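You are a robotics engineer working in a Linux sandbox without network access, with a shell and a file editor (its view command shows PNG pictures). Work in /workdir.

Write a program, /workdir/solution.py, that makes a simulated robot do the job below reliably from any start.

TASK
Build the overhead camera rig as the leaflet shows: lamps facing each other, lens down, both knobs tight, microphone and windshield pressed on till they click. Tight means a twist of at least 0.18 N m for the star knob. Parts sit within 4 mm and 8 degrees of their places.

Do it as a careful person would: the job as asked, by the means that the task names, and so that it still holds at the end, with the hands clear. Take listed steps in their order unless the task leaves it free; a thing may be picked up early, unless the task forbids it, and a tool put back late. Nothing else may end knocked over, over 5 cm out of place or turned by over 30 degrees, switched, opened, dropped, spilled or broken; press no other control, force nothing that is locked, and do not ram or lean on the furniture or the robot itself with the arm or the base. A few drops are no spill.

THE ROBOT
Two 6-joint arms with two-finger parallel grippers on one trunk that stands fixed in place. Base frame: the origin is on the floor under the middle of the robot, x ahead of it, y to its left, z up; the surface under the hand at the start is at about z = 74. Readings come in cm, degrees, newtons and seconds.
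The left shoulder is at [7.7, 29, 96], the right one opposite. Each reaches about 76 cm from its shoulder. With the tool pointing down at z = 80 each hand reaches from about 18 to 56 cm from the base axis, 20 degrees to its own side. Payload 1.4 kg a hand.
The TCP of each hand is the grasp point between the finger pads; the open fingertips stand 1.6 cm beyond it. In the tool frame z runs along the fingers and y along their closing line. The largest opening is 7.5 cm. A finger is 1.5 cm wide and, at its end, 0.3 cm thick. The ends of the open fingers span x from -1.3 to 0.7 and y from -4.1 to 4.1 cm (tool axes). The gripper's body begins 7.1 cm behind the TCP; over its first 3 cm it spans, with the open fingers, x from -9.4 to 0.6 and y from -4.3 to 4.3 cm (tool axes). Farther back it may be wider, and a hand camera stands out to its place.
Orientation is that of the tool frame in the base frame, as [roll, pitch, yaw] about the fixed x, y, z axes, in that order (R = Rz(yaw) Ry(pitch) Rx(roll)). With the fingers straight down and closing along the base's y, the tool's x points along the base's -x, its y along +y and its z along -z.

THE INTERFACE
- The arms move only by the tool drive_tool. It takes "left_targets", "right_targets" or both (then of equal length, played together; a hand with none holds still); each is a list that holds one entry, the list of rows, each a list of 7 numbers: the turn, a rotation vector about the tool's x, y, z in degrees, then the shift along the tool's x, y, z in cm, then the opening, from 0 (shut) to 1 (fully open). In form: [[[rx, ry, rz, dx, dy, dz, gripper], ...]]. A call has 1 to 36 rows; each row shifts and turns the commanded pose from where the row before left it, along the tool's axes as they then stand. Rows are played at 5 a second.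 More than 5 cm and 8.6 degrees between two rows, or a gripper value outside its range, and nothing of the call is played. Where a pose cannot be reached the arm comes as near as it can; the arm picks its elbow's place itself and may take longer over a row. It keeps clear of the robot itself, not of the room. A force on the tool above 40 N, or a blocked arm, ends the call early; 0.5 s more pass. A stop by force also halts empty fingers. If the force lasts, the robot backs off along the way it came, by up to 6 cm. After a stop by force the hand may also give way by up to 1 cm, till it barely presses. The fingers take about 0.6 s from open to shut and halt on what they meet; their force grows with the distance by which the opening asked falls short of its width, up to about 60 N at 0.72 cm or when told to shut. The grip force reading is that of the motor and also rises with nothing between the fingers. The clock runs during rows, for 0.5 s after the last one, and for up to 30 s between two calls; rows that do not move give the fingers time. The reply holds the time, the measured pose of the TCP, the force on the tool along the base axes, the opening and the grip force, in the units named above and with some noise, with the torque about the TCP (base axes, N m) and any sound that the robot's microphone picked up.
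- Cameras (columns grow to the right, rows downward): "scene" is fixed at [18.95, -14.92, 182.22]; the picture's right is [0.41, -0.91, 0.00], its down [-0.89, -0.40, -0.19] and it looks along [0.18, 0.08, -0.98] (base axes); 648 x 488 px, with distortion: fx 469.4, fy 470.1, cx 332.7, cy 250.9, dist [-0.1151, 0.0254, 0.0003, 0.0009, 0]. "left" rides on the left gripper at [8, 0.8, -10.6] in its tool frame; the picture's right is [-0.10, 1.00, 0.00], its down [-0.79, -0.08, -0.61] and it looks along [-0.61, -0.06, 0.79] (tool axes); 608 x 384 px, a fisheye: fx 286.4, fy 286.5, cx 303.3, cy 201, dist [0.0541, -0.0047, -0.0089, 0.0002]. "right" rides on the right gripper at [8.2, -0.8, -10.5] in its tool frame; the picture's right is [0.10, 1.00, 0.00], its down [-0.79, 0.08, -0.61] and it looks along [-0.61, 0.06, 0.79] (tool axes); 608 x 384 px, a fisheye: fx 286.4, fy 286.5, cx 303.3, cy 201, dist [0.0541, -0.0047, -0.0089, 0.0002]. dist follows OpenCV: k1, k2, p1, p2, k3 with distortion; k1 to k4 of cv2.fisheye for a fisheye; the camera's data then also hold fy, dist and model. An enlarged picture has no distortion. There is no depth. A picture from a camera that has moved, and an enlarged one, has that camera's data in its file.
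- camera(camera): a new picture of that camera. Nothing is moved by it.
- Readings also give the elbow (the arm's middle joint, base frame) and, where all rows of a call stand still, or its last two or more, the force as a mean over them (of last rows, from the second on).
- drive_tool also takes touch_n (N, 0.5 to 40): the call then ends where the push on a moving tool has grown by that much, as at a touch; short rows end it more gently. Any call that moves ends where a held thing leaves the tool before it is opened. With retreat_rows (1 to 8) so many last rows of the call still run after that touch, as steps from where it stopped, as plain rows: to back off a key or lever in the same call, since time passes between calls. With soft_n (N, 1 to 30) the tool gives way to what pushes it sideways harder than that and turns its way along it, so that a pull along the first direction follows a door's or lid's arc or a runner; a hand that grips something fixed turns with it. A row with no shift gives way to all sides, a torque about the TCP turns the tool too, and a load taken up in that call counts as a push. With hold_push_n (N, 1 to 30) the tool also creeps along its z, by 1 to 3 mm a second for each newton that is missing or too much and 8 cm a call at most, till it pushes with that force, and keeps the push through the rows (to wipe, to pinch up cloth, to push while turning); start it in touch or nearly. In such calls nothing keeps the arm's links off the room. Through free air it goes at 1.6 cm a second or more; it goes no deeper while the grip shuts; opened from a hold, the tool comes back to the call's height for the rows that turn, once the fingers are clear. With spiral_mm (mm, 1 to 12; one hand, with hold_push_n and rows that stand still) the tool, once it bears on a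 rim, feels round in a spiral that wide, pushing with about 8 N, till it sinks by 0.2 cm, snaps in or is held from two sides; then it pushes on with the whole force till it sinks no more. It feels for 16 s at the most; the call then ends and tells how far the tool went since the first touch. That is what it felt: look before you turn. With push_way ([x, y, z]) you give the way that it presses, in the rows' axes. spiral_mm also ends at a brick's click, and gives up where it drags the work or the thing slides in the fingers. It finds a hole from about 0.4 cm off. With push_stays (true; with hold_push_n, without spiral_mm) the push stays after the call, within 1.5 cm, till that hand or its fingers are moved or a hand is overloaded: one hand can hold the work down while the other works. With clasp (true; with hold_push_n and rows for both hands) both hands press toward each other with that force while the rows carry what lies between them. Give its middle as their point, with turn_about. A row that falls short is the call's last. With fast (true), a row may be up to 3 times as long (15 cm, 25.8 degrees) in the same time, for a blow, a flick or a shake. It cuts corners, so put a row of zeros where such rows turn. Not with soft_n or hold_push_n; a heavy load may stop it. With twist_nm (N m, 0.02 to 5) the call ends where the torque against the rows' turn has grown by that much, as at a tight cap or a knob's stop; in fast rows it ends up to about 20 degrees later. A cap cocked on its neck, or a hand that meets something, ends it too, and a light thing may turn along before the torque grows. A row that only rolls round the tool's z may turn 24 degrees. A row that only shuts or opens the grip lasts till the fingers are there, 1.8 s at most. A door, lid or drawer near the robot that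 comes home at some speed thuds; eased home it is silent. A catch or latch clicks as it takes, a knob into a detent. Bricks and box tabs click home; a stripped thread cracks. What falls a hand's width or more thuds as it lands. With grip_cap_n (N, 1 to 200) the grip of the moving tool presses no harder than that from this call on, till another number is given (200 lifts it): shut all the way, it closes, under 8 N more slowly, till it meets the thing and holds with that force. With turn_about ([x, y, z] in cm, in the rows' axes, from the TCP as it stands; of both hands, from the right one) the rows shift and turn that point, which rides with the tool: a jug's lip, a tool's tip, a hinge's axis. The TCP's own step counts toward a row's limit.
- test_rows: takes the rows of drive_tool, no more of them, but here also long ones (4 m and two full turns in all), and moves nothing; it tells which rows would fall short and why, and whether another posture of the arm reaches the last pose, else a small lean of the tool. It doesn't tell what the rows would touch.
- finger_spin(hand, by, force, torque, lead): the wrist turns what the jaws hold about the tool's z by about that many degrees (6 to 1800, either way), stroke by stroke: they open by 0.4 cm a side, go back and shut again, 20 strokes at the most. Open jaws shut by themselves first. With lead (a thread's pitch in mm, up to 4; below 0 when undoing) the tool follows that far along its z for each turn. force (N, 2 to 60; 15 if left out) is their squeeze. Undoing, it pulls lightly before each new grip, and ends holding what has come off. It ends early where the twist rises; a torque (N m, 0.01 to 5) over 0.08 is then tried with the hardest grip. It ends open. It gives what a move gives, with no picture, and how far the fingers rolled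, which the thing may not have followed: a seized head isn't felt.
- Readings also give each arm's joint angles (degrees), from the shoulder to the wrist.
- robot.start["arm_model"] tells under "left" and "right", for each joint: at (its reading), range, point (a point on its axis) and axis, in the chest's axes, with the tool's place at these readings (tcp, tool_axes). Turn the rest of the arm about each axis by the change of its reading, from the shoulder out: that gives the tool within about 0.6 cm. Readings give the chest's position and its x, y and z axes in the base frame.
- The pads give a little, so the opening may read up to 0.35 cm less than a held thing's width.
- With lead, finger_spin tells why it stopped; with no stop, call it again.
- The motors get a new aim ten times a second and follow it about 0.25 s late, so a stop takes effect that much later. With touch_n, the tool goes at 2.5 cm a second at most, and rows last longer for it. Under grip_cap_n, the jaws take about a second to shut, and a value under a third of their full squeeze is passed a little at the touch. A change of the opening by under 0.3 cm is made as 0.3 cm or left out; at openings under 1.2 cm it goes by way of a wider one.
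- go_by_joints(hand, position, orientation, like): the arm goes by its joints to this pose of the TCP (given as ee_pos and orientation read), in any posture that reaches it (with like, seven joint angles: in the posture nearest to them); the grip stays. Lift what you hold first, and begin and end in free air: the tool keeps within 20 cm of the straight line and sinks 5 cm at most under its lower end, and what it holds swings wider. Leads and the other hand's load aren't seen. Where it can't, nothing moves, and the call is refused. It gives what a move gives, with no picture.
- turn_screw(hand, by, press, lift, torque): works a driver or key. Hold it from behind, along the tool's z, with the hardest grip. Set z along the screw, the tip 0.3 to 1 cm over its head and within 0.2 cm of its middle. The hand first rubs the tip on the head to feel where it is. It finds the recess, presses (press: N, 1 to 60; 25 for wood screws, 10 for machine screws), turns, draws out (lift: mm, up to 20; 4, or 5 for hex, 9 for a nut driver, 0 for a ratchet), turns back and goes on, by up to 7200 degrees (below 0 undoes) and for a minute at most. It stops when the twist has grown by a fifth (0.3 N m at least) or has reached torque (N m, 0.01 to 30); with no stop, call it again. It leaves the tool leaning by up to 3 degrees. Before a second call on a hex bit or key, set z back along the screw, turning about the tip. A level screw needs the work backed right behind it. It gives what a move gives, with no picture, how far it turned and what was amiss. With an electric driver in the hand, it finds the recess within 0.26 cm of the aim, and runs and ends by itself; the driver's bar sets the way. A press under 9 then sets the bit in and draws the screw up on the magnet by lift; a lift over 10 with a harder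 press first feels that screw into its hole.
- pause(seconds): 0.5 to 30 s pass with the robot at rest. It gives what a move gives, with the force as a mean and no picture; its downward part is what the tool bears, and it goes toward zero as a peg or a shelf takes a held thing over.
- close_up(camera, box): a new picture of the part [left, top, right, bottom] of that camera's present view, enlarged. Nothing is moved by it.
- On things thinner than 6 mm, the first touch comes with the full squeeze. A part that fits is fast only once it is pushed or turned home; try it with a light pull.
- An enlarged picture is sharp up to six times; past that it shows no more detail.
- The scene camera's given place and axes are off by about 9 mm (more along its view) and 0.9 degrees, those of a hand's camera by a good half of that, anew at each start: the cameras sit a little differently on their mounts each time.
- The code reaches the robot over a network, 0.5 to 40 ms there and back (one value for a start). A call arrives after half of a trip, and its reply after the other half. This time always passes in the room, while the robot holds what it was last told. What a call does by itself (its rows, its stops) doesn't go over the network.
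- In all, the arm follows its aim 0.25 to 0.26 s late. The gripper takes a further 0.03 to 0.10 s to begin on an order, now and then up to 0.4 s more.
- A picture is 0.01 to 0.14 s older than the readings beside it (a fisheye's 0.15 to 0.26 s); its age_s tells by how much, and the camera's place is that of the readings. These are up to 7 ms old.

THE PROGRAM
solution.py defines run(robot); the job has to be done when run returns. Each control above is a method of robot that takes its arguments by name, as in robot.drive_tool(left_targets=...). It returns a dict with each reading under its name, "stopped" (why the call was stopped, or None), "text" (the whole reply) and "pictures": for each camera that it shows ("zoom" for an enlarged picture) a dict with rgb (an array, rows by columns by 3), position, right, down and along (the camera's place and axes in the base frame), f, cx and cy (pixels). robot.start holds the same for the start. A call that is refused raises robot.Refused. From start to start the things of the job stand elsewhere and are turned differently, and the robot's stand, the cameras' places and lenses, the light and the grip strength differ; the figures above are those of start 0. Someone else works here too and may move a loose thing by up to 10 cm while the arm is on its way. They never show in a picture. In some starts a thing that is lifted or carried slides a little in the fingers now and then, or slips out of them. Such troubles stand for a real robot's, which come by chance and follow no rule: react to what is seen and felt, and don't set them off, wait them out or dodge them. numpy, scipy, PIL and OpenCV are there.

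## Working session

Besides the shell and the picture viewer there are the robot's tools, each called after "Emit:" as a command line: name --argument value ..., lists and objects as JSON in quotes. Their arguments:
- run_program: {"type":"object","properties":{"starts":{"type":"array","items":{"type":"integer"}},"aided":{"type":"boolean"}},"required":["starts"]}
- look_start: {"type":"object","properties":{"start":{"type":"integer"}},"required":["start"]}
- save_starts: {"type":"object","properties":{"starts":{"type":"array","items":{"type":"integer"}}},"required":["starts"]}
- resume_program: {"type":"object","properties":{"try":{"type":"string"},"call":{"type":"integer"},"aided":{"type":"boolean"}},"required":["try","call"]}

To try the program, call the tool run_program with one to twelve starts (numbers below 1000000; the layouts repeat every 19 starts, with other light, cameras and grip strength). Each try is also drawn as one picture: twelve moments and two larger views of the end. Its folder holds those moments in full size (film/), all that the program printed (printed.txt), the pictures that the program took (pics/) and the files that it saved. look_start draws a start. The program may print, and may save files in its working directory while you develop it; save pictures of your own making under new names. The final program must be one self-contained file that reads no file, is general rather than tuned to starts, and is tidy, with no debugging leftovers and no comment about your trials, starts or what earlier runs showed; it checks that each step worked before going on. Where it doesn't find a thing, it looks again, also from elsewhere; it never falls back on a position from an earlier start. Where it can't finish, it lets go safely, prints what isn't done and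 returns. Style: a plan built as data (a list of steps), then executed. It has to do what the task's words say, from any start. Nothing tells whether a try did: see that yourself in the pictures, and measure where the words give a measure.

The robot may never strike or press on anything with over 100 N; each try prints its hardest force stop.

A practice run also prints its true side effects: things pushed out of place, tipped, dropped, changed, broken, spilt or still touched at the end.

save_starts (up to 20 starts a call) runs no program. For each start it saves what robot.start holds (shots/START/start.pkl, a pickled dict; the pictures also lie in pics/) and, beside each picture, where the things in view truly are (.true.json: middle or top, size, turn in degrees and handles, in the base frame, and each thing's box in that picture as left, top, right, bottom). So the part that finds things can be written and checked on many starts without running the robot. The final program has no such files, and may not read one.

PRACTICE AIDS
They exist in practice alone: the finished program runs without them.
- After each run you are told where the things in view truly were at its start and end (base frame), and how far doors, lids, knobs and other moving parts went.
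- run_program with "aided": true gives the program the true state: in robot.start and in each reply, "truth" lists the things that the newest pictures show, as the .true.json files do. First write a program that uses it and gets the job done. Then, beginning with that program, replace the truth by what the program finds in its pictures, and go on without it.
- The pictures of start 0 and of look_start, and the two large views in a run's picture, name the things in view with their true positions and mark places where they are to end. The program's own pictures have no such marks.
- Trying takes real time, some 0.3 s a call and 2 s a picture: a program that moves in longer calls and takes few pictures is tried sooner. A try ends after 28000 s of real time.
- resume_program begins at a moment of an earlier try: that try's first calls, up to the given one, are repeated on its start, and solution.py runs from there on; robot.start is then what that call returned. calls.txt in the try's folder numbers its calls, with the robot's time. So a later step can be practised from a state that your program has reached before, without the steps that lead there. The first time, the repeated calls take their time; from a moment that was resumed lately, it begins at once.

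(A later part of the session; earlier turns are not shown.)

```bash
cd /workdir && cat dev/src/g_robot.py dev/src/h_eyes.py
```

```text
# ------------------------------------------------------------------------------------- robot

class Driver:
    """Moves the arms and takes pictures."""

    def __init__(self, robot):
        self.robot = robot
        self.arms = [Arm(name, robot.start) for name in ('left', 'right')]
        self.scene = Scene(self.arms)
        self.clicks = 0

    def play(self, arm, aims, **options):
        """Gives the motors one aim after another, in rows. Tells why they were stopped, if they were."""
        rows, reached = [], [arm.aim]
        for aim in aims:
            step = delta(reached[-1], aim)
            for remaining in range(int(max(length(step[:3]) / 4.8, length(step[3:]) / 8.4)) + 1, 0, -1):
                step = delta(reached[-1], aim) / remaining
                shift, turning = step[:3].round(2), step[3:].round(1)
                reached.append(reached[-1] @ motion([*shift, *turning]))
                rows.append(np.r_[turning, shift, arm.opening].tolist())
        for some in np.array_split(np.arange(len(rows)), (len(rows) + 35) // 36):
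            reply = self.robot.drive_tool(**{arm.name + '_targets': [[rows[i] for i in some]]}, **options)
            arm.aim = reached[some[-1] + 1]
            self.clicks += reply['text'].count('snap')
            for each in self.arms:
                each.read(reply)
            if reply['stopped']:
                return reply['stopped']
        return None

    def follow(self, arm, angles, pace, **options):
        """Leads the motors' aim through a close series of joint angles, at most `pace` cm a row, and rests there."""
        angles = np.vstack([joints_for(arm.side, arm.aim), angles])
        poses = links(arm.side, angles)[-1]
        steps = delta(poses[:-1], poses[1:])
        rows = np.r_[0, np.cumsum(np.maximum(length(steps[:, :3]) / pace, length(steps[:, 3:]) / min(8, 3 * pace)))]
        stops = np.r_[np.linspace(0, rows[-1], int(rows[-1]) + 2)[1:], rows[-1], rows[-1]]
        angles = np.stack([np.interp(stops, rows, joint) for joint in angles.T], -1)
        return self.play(arm, links(arm.side, angles)[-1], **options)

    def glide(self, arm, angles, pace):
        """Moves through free air, with each joint's aim as far ahead as its friction needs."""
        arm.feel_free()
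        last = angles[-1] - angles[-20]
        if stopped := self.follow(arm, angles + np.where(np.abs(last) > FRICTION / 8, FRICTION * np.sign(last), arm.lead), pace):
            raise Mishap('the arm was stopped: ' + stopped)

    def travel(self, arm, goal):
        """Brings the arm to the joint angles `goal` by a free way."""
        for tolerance in (1, 1.5, 2, 3):
            miss = delta(arm.true_pose(goal), arm.true_pose(arm.q))
            if length(miss[:3]) < tolerance and length(miss[3:]) < 2.5 * tolerance:
                return
            arm.correct(arm.bent_pose())
            arm.located = False
            path, margin = plan_path(self.scene, arm, goal)
            if margin < MARGIN: note('   narrow path', len(path), margin)  #dbg
            self.glide(arm, np.vstack([np.linspace(a, b, 60) for a, b in zip(path, path[1:])]), 1.6 * margin)
            arm.feel_free()
        raise Mishap('the arm does not get there')

    def line(self, arm, T):
        """Joint angles along the straight line from the tool to the true pose T."""
        return arm.solve(arm.tool.T @ motion(np.linspace(0, 1, 20)[:, None] * delta(arm.tool.T, T)))

    def slide(self, arm, T, pace=1.0):
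        arm.feel_free()
        self.glide(arm, self.line(arm, T), pace)

    def settle(self, arm, T, tolerance=.1, pace=1.0):
        """Slides to T, and then makes up for what the soft joints leave over."""
        for _ in range(4):
            self.slide(arm, T, pace)
            arm.feel_free()
            miss = T[:3, 3] - arm.tool.T[:3, 3]
            note('      settle', miss * 10, length(delta(T, arm.tool.T)[3:]), arm.force, level=3)  #dbg
            if length(miss * [1, 1, .5]) < tolerance and length(delta(T, arm.tool.T)[3:]) < 10 * tolerance:
                break

    def bear(self, arm, T, point, force):
        """The motors' aim with which the tool, held at the true pose T, exerts a force at a point."""
        q = arm.solve(T)
        return q + joint_torques(arm.side, q, point, force) * (1 / STIFFNESS + arm.errors[12:18])

    def press(self, arm, T, point, force):
        """Presses straight down. Aiming the tool lower instead would make the soft wrist shove sideways."""
        way = arm.solve(raised(-1)(T)) - arm.solve(T)
        aim = self.bear(arm, T, point, -force * UP) + np.where(np.abs(way) > .15, FRICTION * np.sign(way), arm.lead)
        return self.follow(arm, np.linspace(joints_for(arm.side, arm.aim), aim, 20), 1.2)

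    def rub(self, arm, poses, point, forces, **options):
        """Takes the tool through a series of poses, one a row, while it exerts a force or a series of them."""
        way = np.diff(arm.solve(poses), axis=0, prepend=[arm.q])
        aims = [self.bear(arm, T, point, force) for T, force in zip(poses, np.broadcast_to(forces, (len(poses), 3)))]
        aims = links(arm.side, aims + FRICTION * np.clip(way / .05, -1, 1))[-1]
        return self.play(arm, [*aims, aims[-1], aims[-1]], **options)

    def relax(self, arm):
        """Takes the strain off the arm where it stands."""
        for _ in range(2):
            if np.abs(arm.strain / STIFFNESS).max() > .5:
                self.follow(arm, np.linspace(joints_for(arm.side, arm.aim), arm.solve(arm.tool.T), 20), 2.5)

    def open_to(self, arm, gap):
        arm.opening = min(gap / FULL_GAP, 1.0)
        self.play(arm, [arm.aim])

    def shut(self, arm, force):
        arm.opening = 0.0
        self.play(arm, [arm.aim] * 3, grip_cap_n=force)

    def look(self, arm, points=None):
        """A view from the arm's camera; a close one if there are points to be shown."""
        screen = self.scene.other(arm).screen()
        if points is None:
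            return View(self.robot.camera(camera=arm.name)['pictures'][arm.name], arm, screen)
        pixels = arm.pixels(points)
        middle, half = (pixels.min(0) + pixels.max(0)) / 2, np.clip(np.ptp(pixels, axis=0).max() / 2, 45, 185)
        middle = np.clip(middle, half, arm.lens.size - half)
        region = np.r_[middle - half, middle + half].astype(int).tolist()
        return View(self.robot.close_up(camera=arm.name, box=region)['pictures']['zoom'], arm, screen)


# Joint angles, alike for both arms: where an arm waits and watches, and from where it surveys the table.
PARK = np.array([-5, -10, 94, 76, 84, -35.0])
ASIDE = np.array([-25, 7, 82, 76, 70, -50.0])
SURVEY = np.array([ASIDE, (-24, -24, 114, 77, 88, 10), (-8, -24, 114, 75, 70, 18), (14, -27, 115, 76, 90, 3),
                   (17, -19, 111, 57, 84, -6), (38, 5, 83, 78, 90, 10), (42, 28, 55, 78, 100, 45),
                   (8, 25, 62, 76, 85, -25), PARK])


class Surveyor(Driver):
    """Finds out where things are, and where the arms truly are."""

    def __init__(self, robot):
        super().__init__(robot)
        self.rig, self.surveys, self.stale, self.last_goal = None, 0, False, np.eye(4)
        self.letdowns = []      # where a close look did not show the kind of thing that was expected

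    def all_of(self, kind):
        return [thing for thing in self.scene.things if thing.kind is kind]

    def sight_fingers(self, arm):
        """Measures how the camera sits on the hand."""
        tips = apply(arm.tool.T, box((-3, 1), 9, (-2, 1.6)))
        for points, reaches in ((None, (1.6, 1, .6, .3, .1)), (tips, (.2, .1, .05))):
            prior = {arm.camera: spread(arm.camera, (.4, .3, .7), .4, arm.camera.world)}
            result = fit([self.look(arm, points)], [arm.fingers], [], prior, reaches)
        if result.support[arm.fingers] < .5:
            arm.camera.T = arm.given_mount
            return
        arm.mount_sighting = arm.camera.T, result.covariance(arm.camera) + np.diag([.03] * 3 + [.1] * 3) ** 2

    def sight_rig(self, wide):
        """Where the rig is seen from a wide view and a close one; and the camera's pose on it, with its covariance."""
        T = spot_rig(wide)
        if T is None:
            return None
        rig, close = Thing(BASE, T), self.look(wide.arm, apply(T, BASE.shape.bounds)).freeze()
        result = fit([close], [rig], [], {close.camera: spread(close.camera, 2, 3)}, (.3, .15, .08, .05))
        relative = inv(T) @ close.camera.T
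        return (T, relative, result.covariance(close.camera)) if result.support[rig] > .45 else None

    def survey(self):
        """Looks the table over from many sides, calibrates the arms, and finds whatever is not yet known.

        Each further survey looks from other places."""
        views, sightings = [], []
        places = SURVEY + min(self.surveys, 1) * np.random.default_rng(self.surveys).uniform(-8, 8, SURVEY.shape)
        self.surveys += 1
        arms = [arm for arm in self.arms if arm.held is None or arm.held.shape.radius < 6]
        for arm in arms:
            self.travel(arm, PARK)
        for arm in arms:
            for q in places:
                if self.surveys > 1 and min(arm.slack(q), self.scene.clearance(arm, q, arm.gap, load=arm.held)) < MARGIN:
                    continue
                self.travel(arm, q)
                if arm.mount_sighting is None:
                    self.sight_fingers(arm)
                view = self.look(arm).freeze()
                view.classes = classify(view, self.arms)
                views.append(view)
                if self.rig is None and (sighting := self.sight_rig(view)):
                    sightings.append((view, *sighting))
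            self.travel(arm, PARK)
        if self.rig is None:
            self.calibrate(sightings)
        for view in views:
            view.camera.T = view.arm.camera_pose(view.q, view.arm.errors)
        keep('survey', views)  #dbg
        self.take_stock(Evidence(views))
        self.stale = False

    def calibrate(self, sightings):
        """Places the rig, and fits the arms to it."""
        if len(sightings) < 4:
            raise Mishap('the base of the rig is not found')
        x, y, yaw = np.median([(*T[:2, 3], np.arctan2(T[1, 0], T[0, 0])) for _, T, _, _ in sightings], 0)
        self.rig = Thing(BASE, at(x, y, TABLE) @ rz(np.degrees(yaw)))
        self.scene.things.append(self.rig)
        for _ in range(3):
            self.rig.T = at(*-np.mean([arm.errors[:2] for arm in self.arms], 0)) @ self.rig.T
            for arm in self.arms:
                arm.sightings = [(view.q, self.rig.T @ relative, covariance)
                                 for view, _, relative, covariance in sightings if view.arm is arm]
                arm.learn()
        for arm in self.arms:  #dbg
            note(arm.name, len(arm.sightings), arm.errors, np.abs([delta(arm.camera_pose(q, arm.errors), T) for q, T, _ in arm.sightings]).max(0))  #dbg
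        note('rig', self.rig.T[:2, 3], np.degrees(self.rig.T[1, 0]))  #dbg

    def take_stock(self, evidence):
        """Forgets the loose things that are not where they were, and searches for all that are missing."""
        self.follow_rig(evidence)
        for thing in [thing for thing in self.scene.things if thing.stance in (on_table, in_slot)]:
            was = thing.T
            if self.match(evidence, thing, [was]) < .35:
                self.lose(thing)
            elif length(delta(was, thing.T)[:3]) < .5:
                thing.T = was
        for thing in self.scene.things:
            evidence.take(thing)
        for i, kind in enumerate(INVENTORY):
            if len(self.all_of(kind)) <= INVENTORY[:i].count(kind) and (thing := self.search(evidence, kind)):
                self.scene.things.append(thing)
                evidence.take(thing)
        self.scene.furnish(*evidence.clutter())

    def follow_rig(self, evidence):
        """Finds the rig anew if it has been moved."""
        found = Thing(BASE, self.rig.T, None, on_table)
        views, parts = evidence.best_views(found.middle), [thing for thing in self.scene.things if thing is not self.rig]
        poses = chain([found.T], (T for view in views if (T := spot_rig(view)) is not None))
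        result, _ = best_fit(views, [found], parts, {}, (1.2, .7, .4, .2, .1), poses, enough=.5)
        shift = delta(self.rig.T, found.T) * [1, 1, 0, 0, 0, 1]
        note('   rig', result.support[found], result.poorest[found], shift)  #dbg
        if result.support[found] > .5 and length(shift * [1, 1, 0, 0, 0, .3]) > .7:
            self.rig.T = self.rig.T @ motion(shift)

    def match(self, evidence, thing, poses):
        """Fits a thing to the survey's views from the best of some poses, and tells how well they bear it out."""
        views = evidence.best_views(thing.middle)
        result, rivals = best_fit(views, [thing], self.scene.things, {}, (1.2, .7, .4, .2, .1), poses)
        thing.rivals = (rivals or thing.rivals)[:4]
        return result.support[thing]

    def candidates(self, evidence, kind):
        """Things of a kind where there may be one, each with a score and its likely poses."""
        for block in self.all_of(BLOCK_OF.get(kind)):
            filled = [thing.T[0, 3] for thing in self.scene.things if thing.parent is block]
            yield from [(1, Thing(kind, slot, block, in_slot), [slot])
                        for slot in SLOTS if all(abs(x - slot[0, 3]) > 1 for x in filled)]
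        yield from ((score, Thing(kind, poses[0], None, on_table), poses)
                    for score, poses in evidence.guesses(kind) if score > .35)

    def search(self, evidence, kind):
        """The best match for a kind of thing among all that is not yet accounted for, or None."""
        best, merit = None, 0
        for score, thing, poses in self.candidates(evidence, kind):
            if .8 * score < merit:
                break
            support = self.match(evidence, thing, poses)
            if thing.parent is None and .25 < support < .66 and (support + .15) * score > merit:
                support = self.match(evidence, thing, thing.variants())
            note(f'   {kind.name} {thing.world[:2, 3].round(1)} score {score:.2f} support {support:.2f}', level=3)  #dbg
            score *= .6 ** sum(other is kind and length(spot - thing.middle) < 3 for other, spot in self.letdowns)
            if support > .3 and score * support > merit:
                best, merit = thing, score * support
        note(kind.name, best and best.world[:2, 3], round(merit, 2), level=2)  #dbg
        return best

    def bodies(self):
        return self.scene.things + [part for arm in self.arms for part in (arm.fingers, arm.palm)]

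    def reach(self, arm, T):
        """Brings the tool to the true pose T, once the other arm has made room."""
        other, self.last_goal = self.scene.other(arm), T
        arm.correct(arm.bent_pose())
        for rest in (PARK, ASIDE):
            self.travel(other, rest)
            if apart(arm.balls(arm.solve(T), arm.gap, arm.held), other.bulk()) > 6:
                break
        try:
            self.travel(arm, arm.solve(T))
        except Mishap:
            self.scene.shunned.append(T)
            raise

    def watch(self, arm, points, elsewhere=False):
        """Brings the arm to where its camera has a good view of the points, if there is such a place."""
        q = plan_lookout(self.scene, arm, points, elsewhere)
        if q is not None:
            with suppress(Mishap):
                self.travel(arm, q)

    def locate(self, view):
        """Corrects a hand's pose by what a wide view shows of the rig, and refines the arm's calibration."""
        arm, view = view.arm, copy(view).freeze()
        prior = {view.camera: 6 * arm.uncertainty(np.eye(4))}
        result = fit([view], [self.rig], self.bodies(), prior, (1.4, .8, .4, .2, .1))
        note('   locate', arm.name, result.support[self.rig], delta(arm.tool.T, view.camera.T @ inv(arm.camera.T)), level=2)  #dbg
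        if result.support[self.rig] > .55:
            arm.sightings.append((arm.q, view.camera.T, result.covariance(view.camera)))
            arm.learn()
            arm.correct(view.camera.T @ inv(arm.camera.T))
        arm.located = True

    def shown_to(self, arm, regions):
        """Those of the regions that lie in the open before the arm's camera."""
        eye, screen = arm.camera.world[:3, 3], self.scene.other(arm).screen()
        return [points for points in regions if arm.lens.shows(arm.pixels(points.mean(0)), 20)
                and length(points.mean(0) - eye) < 50 and not screened(eye, points, screen).all()]

    def measure(self, things, regions, reaches, poses, enough=1.0):
        """Fits things, and the hands' poses, to views of some regions. Gives None if the first thing is not seen."""
        thing, things, views = things[0], list(dict.fromkeys([*things, self.rig])), []
        for arm in self.arms:
            if self.shown_to(arm, regions):
                views.append(self.look(arm))
                if not arm.located:
                    self.locate(views[-1])
                views += [self.look(arm, points) for points in self.shown_to(arm, regions)]
        if not views:
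            return None
        priors = {view.arm.tool: view.arm.uncertainty(inv(view.arm.camera.T)) for view in views}
        priors.update({other: other.stance(other) for other in things[1:] if other.stance})
        before = {frame: frame.T for frame in (thing, *priors)}
        result, _ = best_fit(views, things, self.bodies(), priors, reaches, poses, enough)
        note('   measure', thing.kind.name, np.array([result.clearest[t] for t in things]), result.poorest[thing], 'moved', delta(before[thing], thing.T), *[f'{a.name} {delta(before[a.tool], a.tool.T)}' for a in self.arms if a.tool in before], level=2)  #dbg
        snap(thing.kind.name, views, things, self.bodies())  #dbg
        if result.clearest[thing] < .5:
            for frame, T in before.items():
                frame.T = T
            return None
        for arm in self.arms:
            arm.correct(arm.tool.T)
            if arm.held is thing: note('      lash', arm.name, arm.q, arm.lead, 100 * (joints_for(arm.side, inv(arm.footing(arm.errors)) @ arm.tool.T) - joints_for(arm.side, inv(arm.footing(arm.errors)) @ arm.bent_pose())), arm.strain, level=3)  #dbg
        return result

    def lose(self, thing):
        """Forgets a thing, and all that stands on it, so that it is searched for anew."""
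        self.scene.things = [other for other in self.scene.things if not other.rides_on(thing)]
        for arm in self.arms:
            if arm.held is thing:
                arm.held = None

    def doubt(self, thing):
        """Forgets a thing that is not as it seemed, so that other places are favoured in the next search."""
        self.letdowns.append((thing.kind, thing.middle))
        self.lose(thing.parent if thing.stance is in_slot else thing)

    def confirm(self, thing):
        """Looks closely whether a loose thing is still where it was, and refines its pose."""
        things, reaches = [thing] + [thing.parent] * (thing.parent is not None), (1, .5, .25, .12, .06)
        result = self.measure(things, [thing.region], reaches, [thing.T, *thing.rivals])
        if thing.parent is None and not (result and result.clearest[thing] > .62):
            result = self.measure(things, [thing.region], (1.6, *reaches), thing.variants())
        if not result:
            self.doubt(thing)
            raise Mishap(f'the {thing.kind.name} is no longer where it was')
        thing.rivals = []
```

```bash
cd /workdir && cat dev/src/i_hands.py dev/src/j_plan.py dev/src/y_exp.py
```

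```text
THREAD, FULL_TURN = .58, 2100   # how far a knob goes down its stud, and how far it turns on the way
LOBE, NUDGE = 60, 9             # the angle between its lobes, and the steps by which it is tightened
TIGHT = .32                     # N m as read: the twist that is asked for, and a margin for the wrist's friction
KNOB_GAP = 4.3


def sunk(thing, seat):
    """How far a part is in its seat's mouth, or in the least entered of its mouths."""
    return thing.kind.depth - apply(inv(seat.world) @ thing.world, [(x, 0, 0) for x in thing.kind.mouths])[:, 2].max()


def has_entered(thing, seat):
    T = inv(seat.world) @ thing.world
    return sunk(thing, seat) > thing.kind.lead and length(T[:2, 3]) < .35 and angle_between(T[:3, 2], UP) < 3


class Fitter(Surveyor):
    """Takes parts, sets them down and puts them in their seats."""

    def grasp(self, thing, leg):
        arm, grasp, was = leg.arm, inv(thing.world) @ leg.pick, thing.middle
        self.open_to(arm, leg.width + SPARE)
        self.reach(arm, backed(standoff(thing.shape, leg.hold, leg.width + SPARE))(leg.pick))
        self.confirm(thing)
        if length(thing.middle - was) > 1.2:
            raise Mishap(f'the {thing.kind.name} has shifted')
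        self.settle(arm, thing.world @ grasp, .13, 1.5)
        self.shut(arm, thing.kind.squeeze)
        note('   shut', arm.gap, 'for', leg.width)  #dbg
        if abs(arm.gap - leg.width + .15) > min(.55, .6 * leg.width):
            self.withdraw(arm, thing, leg.width + SPARE)
            raise Mishap(f'the fingers missed the {thing.kind.name}')
        if thing.stance is on_table:
            thing.origins = [thing.T]
        arm.held, thing.parent, thing.T, thing.stance = thing, arm.tool, inv(leg.hold), in_hand

    def lift(self, arm, height=LIFT):
        self.relax(arm)
        arm.held.entered = False
        self.slide(arm, raised(height)(arm.tool.T))

    def check_hold(self, arm, guides=(), regions=None, reaches=(.8, .4, .2, .1, .05)):
        """Measures how the part sits in the hand, and tells how well the things are seen that it is lined up with."""
        thing, sight = arm.held, unit(arm.camera.T[:3, 3])
        things, regions = [thing, *guides], regions or [thing.region]
        slides = [pose(depth * sight) @ thing.T for depth in (0, .5, -.5, 1, -1)]
        swivels = [at(z=dz) @ ry(angle) @ thing.T for angle in (0, 15, -15, 30, -30) for dz in (0, 1)]
        result = arm.gap > .1 and (self.measure(things, regions, reaches, slides, enough=.5)
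                                   or self.measure(things, regions, (1.5, .8, .4, .2, .1, .05), swivels))
        if not result:
            raise Mishap(f'the {thing.kind.name} is not seen in the hand')
        return min((result.clearest[guide] for guide in guides), default=1)

    def best_pose(self, arm, poses, ways, short=0):
        """Of like poses for the held part, the one that suits the arm best. If need be, it may stay `short` of it."""
        thing, gap = arm.held, arm.gap + RELEASE
        ways = ways + ways_out(thing.shape, inv(thing.T), gap, len(poses))
        for height in 0, short:
            cost = self.scene.rate(arm, raised(height)(poses) @ inv(thing.T), gap, ways, [thing])
            note('   best pose', cost.min(initial=np.inf))  #dbg
            if np.isfinite(cost).any():
                return poses[cost.argmin()]
        raise Mishap(f'the {thing.kind.name} cannot be put there as it is held')

    def withdraw(self, arm, thing, gap):
        self.open_to(arm, gap)
        self.slide(arm, backed(standoff(thing.shape, inv(thing.world) @ arm.tool.T, gap))(arm.tool.T), 1.5)

    def let_go(self, arm, parent, stance):
        self.relax(arm)
        thing, arm.held = arm.held, None
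        thing.attach(parent)
        thing.stance = stance
        self.withdraw(arm, thing, arm.gap + RELEASE + .15)

    def set_down(self, arm, places):
        """Puts the held part down in the best of some poses."""
        thing = arm.held
        place = self.best_pose(arm, combine(places, thing.kind.symmetries[::3 if thing.kind.round else 1]), [raised(LIFT)])
        self.reach(arm, raised(LIFT)(place) @ inv(thing.T))
        with suppress(Mishap):
            self.check_hold(arm)
        self.settle(arm, raised(.5)(place) @ inv(thing.T), .2)
        self.press(arm, raised(-.15)(place) @ inv(thing.T), thing.middle, .5)
        self.let_go(arm, None, on_table)
        thing.T = place

    def watch_seat(self, arm, seat, elsewhere=False):
        """Has the other arm's camera watch the seat of the held part."""
        kind = arm.held.kind
        mouths = [apply(seat.world @ at(x), box(2.5, 2.5, (kind.depth, kind.depth + 2.5))) for x in kind.mouths]
        self.watch(self.scene.other(arm), np.vstack(mouths), elsewhere)

    def sight_seat(self, arm, seat, guides, reaches=(.4, .15, .06, .04)):
        """Measures the held part against its seat, and gives the shift and the turn by which it is off."""
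        kind = arm.held.kind
        top = delta(seat.world, arm.held.world)[2] + min(kind.shape.high[2], 9)
        regions = [apply(seat.world @ at(x), box(6, 6, (kind.depth - 2, top))) for x in kind.mouths]
        for needed in (.5, .4, .35):
            if self.check_hold(arm, guides, regions, reaches) > needed:
                return delta(seat.world, arm.held.world)
            self.watch_seat(arm, seat, elsewhere=True)
            reaches = (1.2, .7, .4, .2, .1, .05)
        self.stale = True
        raise Mishap(f'the seat of the {kind.name} is not where it was')

    def hover(self, arm, seat, height, tolerance):
        """Holds the part at a height over its seat's mouth. `seat` is a frame on the thing that takes the part."""
        self.settle(arm, raised(arm.held.kind.depth + height)(seat.world) @ inv(arm.held.T), tolerance)

    def line_up(self, arm, seat, guides):
        """Brings the held part just over its seat, till sight and the motors' readings agree on where it is."""
        for height in (.9, .6, .6):
            self.hover(arm, seat, height, .2)
            expected = delta(seat.world, arm.held.world)
            surprise = self.sight_seat(arm, seat, guides) - expected
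            note('   line up', height, expected, surprise)  #dbg
            if length(surprise[:3]) < .12 and length(surprise[3:]) < 1:
                break

    def sink(self, arm, seat, limit):
        """Lowers the held part along its seat's axis, pressing as hard as needed up to a limit."""
        thing, force, clicks = arm.held, 1.0, self.clicks
        height = delta(seat.world, thing.world)[2]
        for _ in range(30):
            goal = max(height - (.2 if force > 1 else .8), -.1)
            stopped = self.press(arm, raised(goal)(seat.world) @ inv(thing.T), seat.world[:3, 3], force)
            was, (x, y, height) = height, delta(seat.world, thing.world)[:3]
            note('     sink', force, delta(seat.world, thing.world), arm.force, level=2)  #dbg
            if stopped or self.clicks > clicks or np.hypot(x, y) > .4 + .03 * force:
                break
            if was - height < .2 or height < .1:
                if force >= limit or (force > 1 and height < .1 and not thing.kind.clicks):
                    break
                force = min(1.4 * force + 2, limit)
        self.relax(arm)

    def land(self, arm, spot):
        """Sets the held part lightly on a spot of its seat's mouth."""
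        kind = arm.held.kind
        self.hover(arm, spot, .35, .1)
        self.press(arm, raised(kind.depth - kind.lead)(spot.world) @ inv(arm.held.T), spot.world[:3, 3], 1.7)

    def tip_in(self, arm, seat, attempt):
        """Dips a corner of the held part into its seat, pushes it into the seat's corner and rights the part there."""
        thing, kind, options = arm.held, arm.held.kind, []
        # Per stage: tilt, distance from the walls, height over the rim, push toward each wall and push down.
        stages = [(6, .3, .35, 0, 0), (6, .3, -.45, 0, 1.2), (6, 0, -.45, 2.2, 1.2), (3, 0, -.45, 2.2, 1.7),
                  (0, 0, -.45, 2, 2), (0, 0, -.6, 0, 2)]
        tilt, back, height, side, down = np.vstack([np.linspace(a, b, 5) for a, b in zip(stages, stages[1:])]).T
        for x, y in (1, 1), (-1, -1), (1, -1), (-1, 1):
            corner = pose(np.multiply(kind.corner, [x, y, 1]))
            poses = at(-x * back, -y * back, kind.depth + height) @ corner @ rx(-y * tilt) @ ry(x * tilt) @ inv(corner)
            poses, forces = seat.world @ poses @ inv(thing.T), np.c_[x * side, y * side, -down] @ seat.world[:3, :3].T
            q = arm.solve(poses[[0, 9]])
            room = min(arm.slack(q).min(), 4 * self.scene.clearance(arm, q[0], arm.gap, other_arm=False))
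            options.append((room, poses, forces))
        options.sort(key=lambda option: -option[0])
        _, poses, forces = options[attempt % max(1, sum(option[0] > 2 for option in options))]
        self.settle(arm, poses[0], .15)
        self.rub(arm, poses, seat.world[:3, 3], forces)

    def enter(self, arm, seat, guides):
        """Gets the held part into its seat's mouth, by sight and then by feel."""
        thing, drift = arm.held, np.zeros(2)
        for attempt in range(12 if thing.kind.corner else 40):
            if attempt % 12 == 8:
                self.watch_seat(arm, seat, elsewhere=True)
            if attempt % 4 == 0:
                self.line_up(arm, seat, guides)
            if thing.kind.corner:
                self.tip_in(arm, seat, attempt)
            else:
                spot = apply(rz(137.5 * attempt), [.025 * attempt ** .5, 0, 0])[:2]
                self.land(arm, Frame(at(*spot - drift), seat))
                drift += .3 * (delta(seat.world, thing.world)[:2] - spot).clip(-.3, .3)
            note('     at', delta(seat.world, thing.world), arm.force, level=2)  #dbg
            if sunk(thing, seat) > .75 * thing.kind.lead:
                self.sight_seat(arm, seat, guides)
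                if has_entered(thing, seat):
                    thing.entered, thing.turned = True, 0
                    return
            self.lift(arm, sunk(thing, seat) + .7)
        raise Mishap(f'the {thing.kind.name} does not go into its seat')

    def swing_range(self, arm, seat):
        """The angles about the seat's axis at which the hand's strokes begin and end."""
        angles = np.arange(-180, 181, 5)
        q = arm.solve(swung(seat.world, angles)(arm.tool.T))
        room = self.scene.clearance(arm, q, KNOB_GAP, [arm.held])
        blocked = (arm.slack(q) < 1) | (room < min(room[angles == 0] - .25, .1))
        low = angles[blocked & (angles < 0)].max(initial=-185) + 5
        high = angles[blocked & (angles > 0)].min(initial=185) - 5
        stroke = min(high - low if high - low < LOBE else (high - low) // LOBE * LOBE, 3 * LOBE)
        note('   swing', low, high, stroke)  #dbg
        if stroke < 40:
            raise Mishap('there is no room to turn the knob')
        end = np.clip(-stroke, (low + high - stroke) / 2 - 10, (low + high - stroke) / 2 + 10).clip(low, high - stroke)
        return end + stroke, end

    def screw(self, arm, seat):
        """Turns the held knob down its stud, stroke by stroke, till it bears a twist of TIGHT."""
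        self.travel(self.scene.other(arm), PARK)
        knob, (begin, end) = arm.held, self.swing_range(arm, seat)
        hold = rz(delta(seat.world, knob.world)[5]) @ inv(knob.T)
        angle, resists = 0, False

        def hand_at(angles):
            return seat.world @ at(z=THREAD * max(1 - knob.turned / FULL_TURN, 0)) @ rz(angles) @ hold

        def swing(to, force, **options):
            """Gives the angle that the hand has got to."""
            poses = hand_at(np.linspace(angle, to, int(abs(to - angle) / 7) + 2)[1:])
            self.rub(arm, poses, seat.world[:3, 3], -force * UP, **options)
            return to + delta(seat.world @ rz(to), arm.tool.T @ inv(hold))[5]

        for _ in range(120):
            if angle < end + NUDGE:
                self.relax(arm)
                self.open_to(arm, KNOB_GAP)
                angle, resists = swing(begin, 0), False
                self.settle(arm, hand_at(angle), .2)
                self.shut(arm, 20)
            if arm.gap < 2.3:
                self.lose(knob)
                raise Mishap('the knob has come off')
            if resists:
                self.shut(arm, 60)
            was, angle = angle, swing(angle - NUDGE, 1) if resists else swing(end, 3, twist_nm=.3)
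            knob.turned += was - angle
            note('     nudge' if resists else '     stroke', knob.turned, delta(seat.world, arm.tool.T @ inv(hold)), arm.torque, arm.gap, level=2)  #dbg
            if resists and arm.torque[2] > TIGHT:
                if knob.turned > .45 * FULL_TURN:
                    return True
                end = min(angle + NUDGE, begin - 30)    # too soon for the knob: the hand has met something
            resists = not resists or arm.torque[2] > TIGHT / 2
            if knob.turned > 1.7 * FULL_TURN:
                knob.entered = False
                break
        raise Mishap('the knob does not get tight')

    def push_home(self, arm, seat, guides):
        """Pushes the held part down its seat, and tells whether it clicked."""
        thing, kind, clicks = arm.held, arm.held.kind, self.clicks
        for extra in (1, 1.3, 1.3):
            self.sink(arm, seat, kind.push * extra)
            if kind.clicks and self.clicks > clicks:
                return True
            miss = self.sight_seat(arm, seat, guides)
            note('   sunk', miss, self.clicks - clicks)  #dbg
            if (miss[2] < .25 and not kind.clicks) or (sunk(thing, seat) < kind.depth / 2 and not has_entered(thing, seat)):
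                break
        if sunk(thing, seat) < kind.depth / 2:
            self.lift(arm, sunk(thing, seat) + 1)
            raise Mishap(f'the {kind.name} does not go home')
        return False

    def inspect(self, thing, seat, guides):
        """Whether a part that has been let go sits in its seat. In doubt, it is looked at again from elsewhere."""
        home, seen = inv(thing.parent.world) @ seat.world, False
        for arm in None, *self.arms:
            if arm:
                self.watch(arm, thing.region, elsewhere=True)
            if self.measure([thing, *guides], [thing.region], (.5, .25, .12, .06), [home, home @ at(z=.5), thing.T]):
                miss, seen = delta(seat.world, thing.world), True
                note('   seated', miss)  #dbg
                if length(miss[:3] * [1, 1, .75]) < .27 and length(miss[3:5 if thing.kind.round else 6]) < 4:
                    return True
        thing.entered = has_entered(thing, seat)
        if not seen:
            self.lose(thing)
        return False


# ---------------------------------------------------------------------------------- the plan

@dataclass(eq=False)
class Step:
    name: str
    kind: Kind
    on: tuple           # the part that takes it, or the two that it spans
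    place: np.ndarray   # its pose there
    guides: tuple = ()  # further parts that it is lined up with


PLAN = [
    Step('microphone', MICROPHONE, ('base',), at(6.75, -7, 1.65)),
    Step('windshield', WINDSHIELD, ('microphone',), at(z=3.8)),
    Step('right lamp', LAMP, ('base',), at(-5.5, -12, 1.65)),
    Step('left lamp', LAMP, ('base',), at(-5.5, 12, 1.65) @ rz(180)),
    Step('blue filter', BLUE_FILTER, ('right lamp',), at(0, .82, 4.1)),
    Step('orange filter', ORANGE_FILTER, ('left lamp',), at(0, .82, 4.1)),
    Step('right post', POST, ('base',), at(1.94, -13, 1.65)),
    Step('left post', POST, ('base',), at(1.94, 13, 1.65)),
    Step('cross bar', BAR, ('right post', 'left post'), at(z=15)),
    Step('right knob', KNOB, ('right post',), at(z=16), ('cross bar',)),
    Step('left knob', KNOB, ('left post',), at(z=16), ('cross bar',)),
    Step('cradle', CRADLE, ('cross bar',), at()),
    Step('camera', CAMERA, ('cradle',), at(z=.4)),
]


ATTEMPTS = 8


class Builder(Fitter):
    """Carries out the plan."""

    def __init__(self, robot):
        super().__init__(robot)
        self.begun, self.built = {}, {}

    def part_for(self, step):
        """The loose part that the step has begun on, else the rightmost of its kind, as the plan takes that side first."""
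        loose = [thing for thing in self.all_of(step.kind) if thing not in self.built.values()]
        if self.begun.get(step) in loose:
            return self.begun[step]
        return min(loose, key=lambda thing: (thing in self.begun.values(), thing.world[1, 3]), default=None)

    def seat_for(self, step):
        places = [Frame(step.place, self.built.get(name, self.rig)) for name in step.on]
        return Span(*places) if len(places) == 2 else places[0]

    @contextmanager
    def foresee(self, step):
        """Makes the scene, for a while, what it will be when a step is due."""
        things, built = self.scene.things, self.built
        self.built = dict(built)
        for earlier in PLAN[len(built):PLAN.index(step)]:
            part = self.part_for(earlier)
            self.built[earlier.name] = Thing(earlier.kind, self.seat_for(earlier).world)
            self.scene.things = [thing for thing in self.scene.things if thing is not part] + [self.built[earlier.name]]
        try:
            yield
        finally:
            self.scene.things, self.built = things, built

    def shut_in(self, step):
        """The later steps, each with its part, whose parts would be hard to get at once this step is done."""
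        def pick_cost(thing, when):
            with self.foresee(when):
                costs = (min(rate_picks(self.scene, arm, thing, askew).cost.min() for arm in self.arms) for askew in range(3))
                return next(filter(np.isfinite, costs), np.inf)

        following = PLAN[PLAN.index(step) + 1:]
        for later in following:
            with self.foresee(later):
                thing = self.part_for(later)
            if thing and pick_cost(thing, later) > (now := pick_cost(thing, step) + 4) < pick_cost(thing, following[0]):
                yield later, thing

    def take(self, thing, step, direct=True):
        """Picks up a step's part. Gives the arm if it can seat the part; else the part is set down in a better place."""
        near = self.arms[int(thing.middle[1] < 0)]
        self.travel(self.scene.other(near), PARK)
        self.watch(near, thing.region)
        self.confirm(thing)
        with self.foresee(step):
            seat = self.seat_for(step).world
        leg = plan_carry(self.scene, thing, seat, lambda: self.foresee(step), direct)
        if leg.arm is None:
            if direct:
                self.doubt(thing)
            raise Mishap(f'the {step.name} is out of reach')
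        note('   leg', leg.arm.name, leg.cost, 'width', leg.width, 'lean', angle_between(leg.pick[:3, 2], -UP), angle_between(leg.hold[:3, 2], -UP), 'hold', leg.hold[:3, 3], 'via', None if leg.stopover is None else leg.stopover[:3, 3])  #dbg
        height = LIFT + {in_seat: thing.kind.depth, in_slot: 1}.get(thing.stance, 0)
        self.grasp(thing, leg)
        self.begun[step] = thing
        if thing.entered:
            return leg.arm
        self.lift(leg.arm, height)
        if leg.stopover is None:
            return leg.arm
        self.set_down(leg.arm, leg.stopover)
        return None

    def fetch(self, step):
        """Gets the step's part into a hand that can seat it."""
        for _ in range(4):
            if self.stale or self.part_for(step) is None:
                self.survey()
            thing = self.part_for(step)
            if thing is None:
                raise Mishap(f'the {step.name} is not found')
            if arm := next((arm for arm in self.arms if arm.held is thing), None) or self.take(thing, step):
                return arm
        raise Mishap(f'no hold is found for the {step.name}')

    def install(self, step):
        arm, kind = self.fetch(step), step.kind
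        thing, place = arm.held, self.seat_for(step)
        guides = [self.built.get(name, self.rig) for name in step.on + step.guides]
        poses = seat_poses(kind, place.world)
        if thing.entered:
            chosen = poses[length(delta(poses, thing.world)).argmin()]
        else:
            chosen = self.best_pose(arm, poses, seat_ways(kind, place.world), short=kind.depth / 2)
            self.reach(arm, raised(kind.depth + 2.5)(chosen) @ inv(thing.T))
        seat = Frame(inv(place.world) @ chosen, place)
        self.watch_seat(arm, seat)
        self.sight_seat(arm, seat, guides, (.8, .4, .2, .1, .05))
        checkpoint(self, arm, seat, guides)  #dbg
        if not thing.entered:
            self.enter(arm, seat, guides)
        proven = self.screw(arm, seat) if kind is KNOB else self.push_home(arm, seat, guides)
        if proven:
            thing.T = inv(arm.tool.T) @ seat.world @ rz(delta(seat.world, thing.world)[5])
        self.let_go(arm, guides[0] if len(step.on) == 1 else self.rig, in_seat)
        if not (proven or self.inspect(thing, seat, guides)):
            raise Mishap(f'the {step.name} does not sit right')
        thing.stance, self.built[step.name] = in_place, thing

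    def recover(self, afresh):
        """Gets the hands into free air after a mishap. To begin afresh, it also empties them and has all looked over."""
        self.stale |= afresh
        for arm in self.arms:
            self.relax(arm)
            if arm.held and arm.gap < .1:
                self.lose(arm.held)
            if arm.held and (arm.held.entered or arm.opening > 0):
                self.let_go(arm, self.rig, in_seat)
            if not arm.held and arm.opening == 0:
                self.open_to(arm, arm.gap + 2)
            if self.scene.clearance(arm, arm.q, arm.gap, load=arm.held) < .5:
                self.slide(arm, raised(2)(arm.tool.T) if arm.held else backed(2.5)(arm.tool.T))
            if arm.held and afresh:
                self.set_down(arm, stopovers(self.scene, arm.held) + arm.held.origins)

    def persist(self, name, action, *arguments, attempts=ATTEMPTS):
        """Tries an action till it works, and tells whether it did."""
        self.scene.shunned = []
        for attempt in range(attempts):
            try:
                action(*arguments)
                return True
            except (Mishap, self.robot.Refused) as mishap:
                print(f'{name}: {mishap}')
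                note('MISHAP', mishap); checkpoint(self)  #dbg
            self.scene.shunned += [self.last_goal] * (attempt > 0)
            with suppress(Mishap, self.robot.Refused):
                self.recover(afresh=attempt % 2 == 1 or attempt == attempts - 1)
        return False

    def build(self):
        if not self.rig and not self.persist('survey', self.survey):
            return
        for step in PLAN[len(self.built):]:
            note('==', step.name); checkpoint(self)  #dbg
            for later, thing in self.shut_in(step):
                note('   shut in', later.name)  #dbg
                self.persist(later.name, self.take, thing, later, False, attempts=1)
            if not self.persist(step.name, self.install, step):
                return

    def finish(self):
        """Leaves the hands empty and clear of everything."""
        for arm in self.arms:
            if thing := arm.held:
                with suppress(Mishap, self.robot.Refused):
                    places = [pose(spot) @ rz(yaw) for spot in free_spots(self.scene, thing) for yaw in (0, 90)]
                    self.set_down(arm, places + thing.origins)
            with suppress(Mishap, self.robot.Refused):
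                if arm.held:
                    self.let_go(arm, None, on_table)
                self.travel(arm, PARK)


def run(robot):
    robot = Counter(robot)  #dbg
    builder = Builder(robot)
    builder = resumed(robot) or builder  #dbg
    builder.build()
    builder.finish()
    undone = [step.name for step in PLAN if step.name not in builder.built]
    print('Not done: ' + ', '.join(undone) if undone else 'The rig is built.')
```

```bash
cd /workdir && cat dev/src/z_debug.py dev/bed.py dev/lib.py dev/shapefit.py tmp/u3.py; ls runs/029_start124 | head -30; ls runs/029_start124/pics | tail -20; head -20 runs/029_start124/calls.txt
```

```text
def draw(view, things, others=(), g=.7, k=1):
    im = (255 * (view.rgb / 255.) ** g).astype(np.uint8)
    im = cv2.resize(im, None, fx=k, fy=k, interpolation=cv2.INTER_CUBIC)
    for thing in things:
        e = view.edges(thing, [*things, *others], 4 / k)
        if not e: continue
        e.match(.05)
        for p, o, w in zip(e.pixels, e.misses(), e.weight):
            cv2.circle(im, tuple(((p + .5) * k * 16 - 8).astype(int)), 14, (0, 60, 255) if abs(o) < 2.2 * e.noise and w > .2 else (255, 0, 0), -1, cv2.LINE_AA, 4)
    return im


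import gzip, pickle, os, time, io
np.set_printoptions(precision=2, suppress=True, linewidth=190)
DEBUG = dict(level=3, n=0, calls=0, time=0)


def note(*a, level=1):
    if level <= DEBUG['level']:
        with open('log.txt', 'a') if DEBUG.get('file', True) else nullcontext() as f:
            print(f"[{DEBUG['calls']} {DEBUG['time']:.0f}s]", *[round(float(x), 2) if isinstance(x, (float, np.floating)) else x for x in a], file=f)


def _globals():
    G = globals(); ids = {}
    for k, v in G.items():
        if isinstance(v, (type, Kind)) and getattr(v, '__module__', None) == __name__: ids[id(v)] = k
        if isinstance(v, Kind): ids[id(v.shape)] = k + '.shape'
        if getattr(v, '__globals__', None) is G: ids[id(v)] = k
    for i, step in enumerate(PLAN): ids[id(step)] = f'PLAN[{i}]'
    return ids


def dump(obj, path):
    ids = _globals()
    class P(pickle.Pickler):
        def persistent_id(self, o):
            return 'ROBOT' if isinstance(o, Counter) else ids.get(id(o))
    with gzip.open(path, 'wb', 1) as f: P(f).dump(obj)


def restore(path, robot=None):
    class U(pickle.Unpickler):
        def persistent_load(self, k): return robot if k == 'ROBOT' else eval(k, globals())
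    return U((gzip.open if open(path, 'rb').read(2) == b'\x1f\x8b' else open)(path, 'rb')).load()


def _view_state(self):
    d = dict(self.__dict__); d['rgb'] = d['rgb'].astype(np.uint8); del d['features']
    if 'classes' in d: d['classes'] = np.packbits(d['classes'] > 0, axis=-1)
    return d
def _view_set(self, d):
    self.__dict__.update(d); self.rgb = self.rgb.astype(np.float32); self.features = cv2.GaussianBlur(self.rgb, (0, 0), .8) @ MIX.T
    if 'classes' in d: self.classes = np.unpackbits(self.classes, axis=-1)[..., :len(CLASSES) + 1] * np.uint8(255)
View.__getstate__, View.__setstate__ = _view_state, _view_set


def keep(name, obj):
    dump(obj, f"{name}_{DEBUG['calls']}.pkl")


def snap(tag, views, things, others=()):
    ims = [draw(v, things, others) for v in views]
    ims = [cv2.resize(im, None, fx=384 / im.shape[0], fy=384 / im.shape[0], interpolation=cv2.INTER_AREA) for im in ims]
    h = max(i.shape[0] for i in ims)
    cv2.imwrite(f"s{DEBUG['calls']:04d}_{tag.replace(' ', '_')}.jpg", np.hstack([np.pad(i, [(0, h - i.shape[0]), (0, 0), (0, 0)]) for i in ims])[..., ::-1])


class Counter:
    """Counts the calls made to the robot."""
    def __init__(self, robot): self.robot, self.start, self.Refused = robot, robot.start, robot.Refused
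    def __getattr__(self, name):
        def call(**kw):
            r = getattr(self.robot, name)(**kw)
            DEBUG['calls'] += 1; DEBUG['time'] = r.get('time_s', DEBUG['time'])
            if 'truth' in r: DEBUG['truth'] = r['truth']
            extra = [l for l in r['text'].split('\n') if not l.startswith(('left_', 'right_', 'chest', 'time_s', 'truth', 'left joints allow', 'right joints allow', 'stops so far'))] if name not in ('camera', 'close_up') else []
            if extra: note('   >>', ' | '.join(extra)[:400])
            return r
        return call


def resumed(robot):
    if robot.start.get('time_s', 9) > 1:
        b, first, DEBUG['calls'], rest = restore(open('/workdir/dev/resume.txt').read().strip(), robot)
        for t in b.scene.things: t.shape = t.kind.shape
        if os.path.exists('/workdir/dev/trial.py'):
            exec(open('/workdir/dev/trial.py').read(), globals())
            trial(b, *rest)
        return b


def checkpoint(builder, *rest):
    dump((builder, DEBUG.get('step'), DEBUG['calls'], rest), f"cp_{DEBUG['calls']}.pkl")
    note('   checkpoint', level=3)
"""Testbed: checkpoints taken at a seat, with the pictures that were taken just before."""
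exec(open('/workdir/dev/lib.py').read())
import re
def picture(run,n):
    f=glob.glob(f'/workdir/runs/{run}/pics/{n:03d}_*.json')
    if len(f)!=1: return None
    p=json.load(open(f[0])); p['rgb']=cv2.imread(f[0][:-4]+'png')[...,::-1]; p['name']=f[0].split('_')[-1][:-5]; return p
def views_before(b,run,n):
    P=[]
    calls=[l.split() for l in open(f'/workdir/runs/{run}/calls.txt')]
    while calls[n-1][3] in('camera','close_up'):
        p=picture(run,n); P.insert(0,p); n-=1
        if p['name']=='left': break
    V=[]
    for p in P:
        if p['name']!='zoom': arm=b.arms[p['name']=='right']
        V.append(View(p,arm,b.scene.other(arm).screen()))
    return V
def cases(prefix,what):
    for d in sorted(glob.glob(f'/workdir/runs/{prefix}*')):
        run=d.split('/')[-1]; L=open(d+'/log.txt').read()
        for n,name in re.findall(r'\[(\d+) \d+s\] +measure ([a-z ]+) \[.*\n.*lash.*\n.*checkpoint',L):
            if re.search(what,name) and os.path.exists(f'{d}/cp_{n}.pkl'):
                b,_,_,(arm,seat,guides)=restore(f'{d}/cp_{n}.pkl')
                for t in b.scene.things: t.shape=t.kind.shape
                b.scene.clutter=None
                yield f'{run[9:]}:{n}',b,arm,seat,guides,views_before(b,run,int(n))
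import sys, pickle, time, json
sys.path[:0]=['/workdir/dev','/workdir/tmp']
from build import source
open('/workdir/tmp/_sol.py','w').write(source())
exec(compile(source(),'/workdir/tmp/_sol.py','exec'))
exec(open('/workdir/dev/mont.py').read())
from truth import truth
np.set_printoptions(precision=2,suppress=True,linewidth=190)
def start(s): return pickle.load(open(f'/workdir/shots/{s}/start.pkl','rb'))
KINDS={'square post':POST,'video lamp':LAMP,'orange filter':ORANGE_FILTER,'blue filter':BLUE_FILTER,'cross bar':BAR,'camera cradle':CRADLE,'little camera':CAMERA,'star knob':KNOB,'microphone':MICROPHONE,'windshield':WINDSHIELD,'rig base':BASE,'filter block':FILTER_BLOCK,'post block':POST_BLOCK}
BASES={5:(41.5,4),11:(51.5,-6),16:(46.5,-6)}
def true_thing(t):
    k=KINDS[t['name']]; c=t['centre']; y=t['yaw']
    if k is MICROPHONE and t['tilt']>45: T=at(c[0],c[1],TABLE)@rz(y+177)@k.rests[0]
    elif k is WINDSHIELD and t['tilt']>45: T=at(c[0],c[1],TABLE)@rz(y)@k.rests[0]
    else: T=at(c[0],c[1],t['foot_top_z'][0])@rz(y+{LAMP:180,BASE:90}.get(k,0))
    return Thing(k,T)
def true_things(s):
    th=[true_thing(t) for t in truth(s) if t['name'] in KINDS]
    if not any(t.kind is BASE for t in th): th.append(Thing(BASE,at(*BASES[s%19],TABLE)))
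    if not any(t.kind is POST_BLOCK for t in th):
        P=[t.T for t in th if t.kind is POST]; T=P[0].copy(); T[:3,3]=(P[0][:3,3]+P[1][:3,3])/2-[0,0,.6]; th.append(Thing(POST_BLOCK,T))
    if not any(t.kind is FILTER_BLOCK for t in th):
        P=[t.T for t in th if t.kind in(BLUE_FILTER,ORANGE_FILTER)]; T=P[0].copy(); T[:3,3]=(P[0][:3,3]+P[1][:3,3])/2-[0,0,.6]; th.append(Thing(FILTER_BLOCK,T))
    return th
exec(open('/workdir/dev/shapefit.py').read())
def start_view(s,n):
    C={**pickle.load(open('/workdir/tmp/camsa.pkl','rb')),**pickle.load(open('/workdir/tmp/camsb.pkl','rb'))}
    st=start(s); a=Arm(n,st); a.camera.T=C[s,n][2]; v=View(st['pictures'][n],a).freeze(); v.camera.T=C[s,n][0]; v.good=C[s,n][1]
    return v
DEBUG['file']=False
import glob
def got(run,name,i=-1): return restore(sorted(glob.glob(f'/workdir/runs/{run}/{name}_*.pkl'),key=lambda p:int(p.split('_')[-1][:-4]))[i])
def shapefit(jobs, par, names, build, reaches=(.2,.1,.05,.05,.05), sigma=.15):
    """jobs: (views, things, others, priors); frames in priors are private to the job. build(par)->{key: Shape}; things have .key"""
    starts=[{f:f.T for f in j[3]} for j in jobs]
    for reach in reaches:
        S=build(par); dS=[{k:(v.corners-S[k].corners)/1e-3 for k,v in build({**par,n:par[n]+1e-3}).items()} for n in names]
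        Hs=np.eye(len(names))/sigma**2; bs=np.zeros(len(names)); keep=[]; res=[]
        for (views,things,others,priors),st in zip(jobs,starts):
            for t in list(things)+list(others):
                if hasattr(t,'key'): t.shape=S[t.key]
            frames=list(priors); n=6*len(frames)
            P=linalg.block_diag(*[np.linalg.inv(priors[f]) for f in frames])
            H=np.zeros((n+len(names),)*2); b=np.zeros(len(H))
            for v in views:
                for t in things:
                    e=v.edges(t,[*things,*others])
                    if not e: continue
                    e.match(reach); r=e.misses(); J=e.jacobian(frames); Js=np.zeros((len(r),len(names)))
                    if hasattr(t,'key'):
                        A,B=t.shape.corners[t.shape.edges[:,0]],t.shape.corners[t.shape.edges[:,1]]
                        u=np.clip(((e.points[:,None]-A)*(B-A)).sum(2)/((B-A)**2).sum(1),0,1); k=length(A+u[...,None]*(B-A)-e.points[:,None]).argmin(1); u=u[np.arange(len(k)),k][:,None]
                        for i,d in enumerate(dS):
                            dp=d[t.key][t.shape.edges[k,0]]*(1-u)+d[t.key][t.shape.edges[k,1]]*u
                            Js[:,i]=((v.pixels(apply(t.world,e.points+dp*1e-3))-v.pixels(apply(t.world,e.points)))*e.normals).sum(1)*1e3
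                    J=np.c_[J,Js]; w=e.weight/(1+(r/max(.35*e.width,1.5*e.noise))**2)**2/e.noise**2*min(1,150/len(r))
                    H+=J.T@(J*w[:,None]); b+=J.T@(r*w); res+=list(np.abs(r[e.weight>.3])/e.scale)
            H[:n,:n]+=P; b[:n]-=P@np.concatenate([delta(st[f],f.T) for f in frames])
            Ai=np.linalg.inv(H[:n,:n]); Hs+=H[n:,n:]-H[n:,:n]@Ai@H[:n,n:]; bs+=b[n:]-H[n:,:n]@Ai@b[:n]; keep.append((frames,Ai,H[:n,n:],b[:n]))
        d=np.linalg.solve(Hs,bs)
        for i,nm in enumerate(names): par[nm]+=d[i]
        for frames,Ai,Hc,b in keep:
            for f,x in zip(frames,(Ai@(b-Hc@d)).reshape(-1,6)): f.T=f.T@motion(x)
    S=build(par)
    for j in jobs:
        for t in list(j[1])+list(j[2]):
            if hasattr(t,'key'): t.shape=S[t.key]
    print('median miss cm',round(float(np.median(res)),4),' '.join(f'{n}={par[n]:.3f}({s:.3f})' for n,s in zip(names,np.sqrt(np.diag(np.linalg.inv(Hs))))))
exec(open('/workdir/dev/bed.py').read())
ims=[]
for name,b,arm,seat,guides,V in cases('029','knob'):
    for v in V:
        if v.lens.fisheye is None and v.arm is not arm:
            c=v.pixels(arm.held.middle); s=v.edges(arm.held,[]).scale*2.3
            M=np.array([[140/s,0,140-c[0]*140/s],[0,140/s,140-c[1]*140/s]]); im=cv2.warpAffine((255*(v.rgb/255)**.55).astype(np.uint8),M,(280,280))
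            cv2.putText(im,name,(2,14),0,.5,(255,255,0)); ims.append(im)
ims=ims[:18]
cv2.imwrite('tmp/a.png',np.vstack([np.hstack(ims[i:i+6]) for i in range(0,18,6)])[...,::-1])
calls.txt
cp_1012.pkl
cp_1014.pkl
cp_1057.pkl
cp_1095.pkl
cp_1129.pkl
cp_131.pkl
cp_168.pkl
cp_190.pkl
cp_207.pkl
cp_231.pkl
cp_248.pkl
cp_281.pkl
cp_301.pkl
cp_329.pkl
cp_346.pkl
cp_387.pkl
cp_410.pkl
cp_437.pkl
cp_457.pkl
cp_495.pkl
cp_516.pkl
cp_545.pkl
cp_569.pkl
cp_58.pkl
cp_97.pkl
film
film.png
log.txt
pics
970_right.json
970_right.png
971_zoom.json
971_zoom.png
977_left.json
977_left.png
978_zoom.json
978_zoom.png
979_right.json
979_right.png
980_zoom.json
980_zoom.png
982_left.json
982_left.png
983_zoom.json
983_zoom.png
984_right.json
984_right.png
985_zoom.json
985_zoom.png
1 2.4 s drive_tool
2 4.3 s drive_tool
3 5.8 s drive_tool
4 5.8 s camera
5 5.9 s close_up
6 5.9 s camera
7 8.6 s drive_tool
8 8.6 s camera
9 10.4 s drive_tool
10 10.5 s camera
11 10.6 s close_up
12 12.6 s drive_tool
13 12.6 s camera
14 12.8 s close_up
15 14.3 s drive_tool
16 14.3 s camera
17 14.5 s close_up
18 16.1 s drive_tool
19 16.1 s camera
20 16.2 s close_up
```

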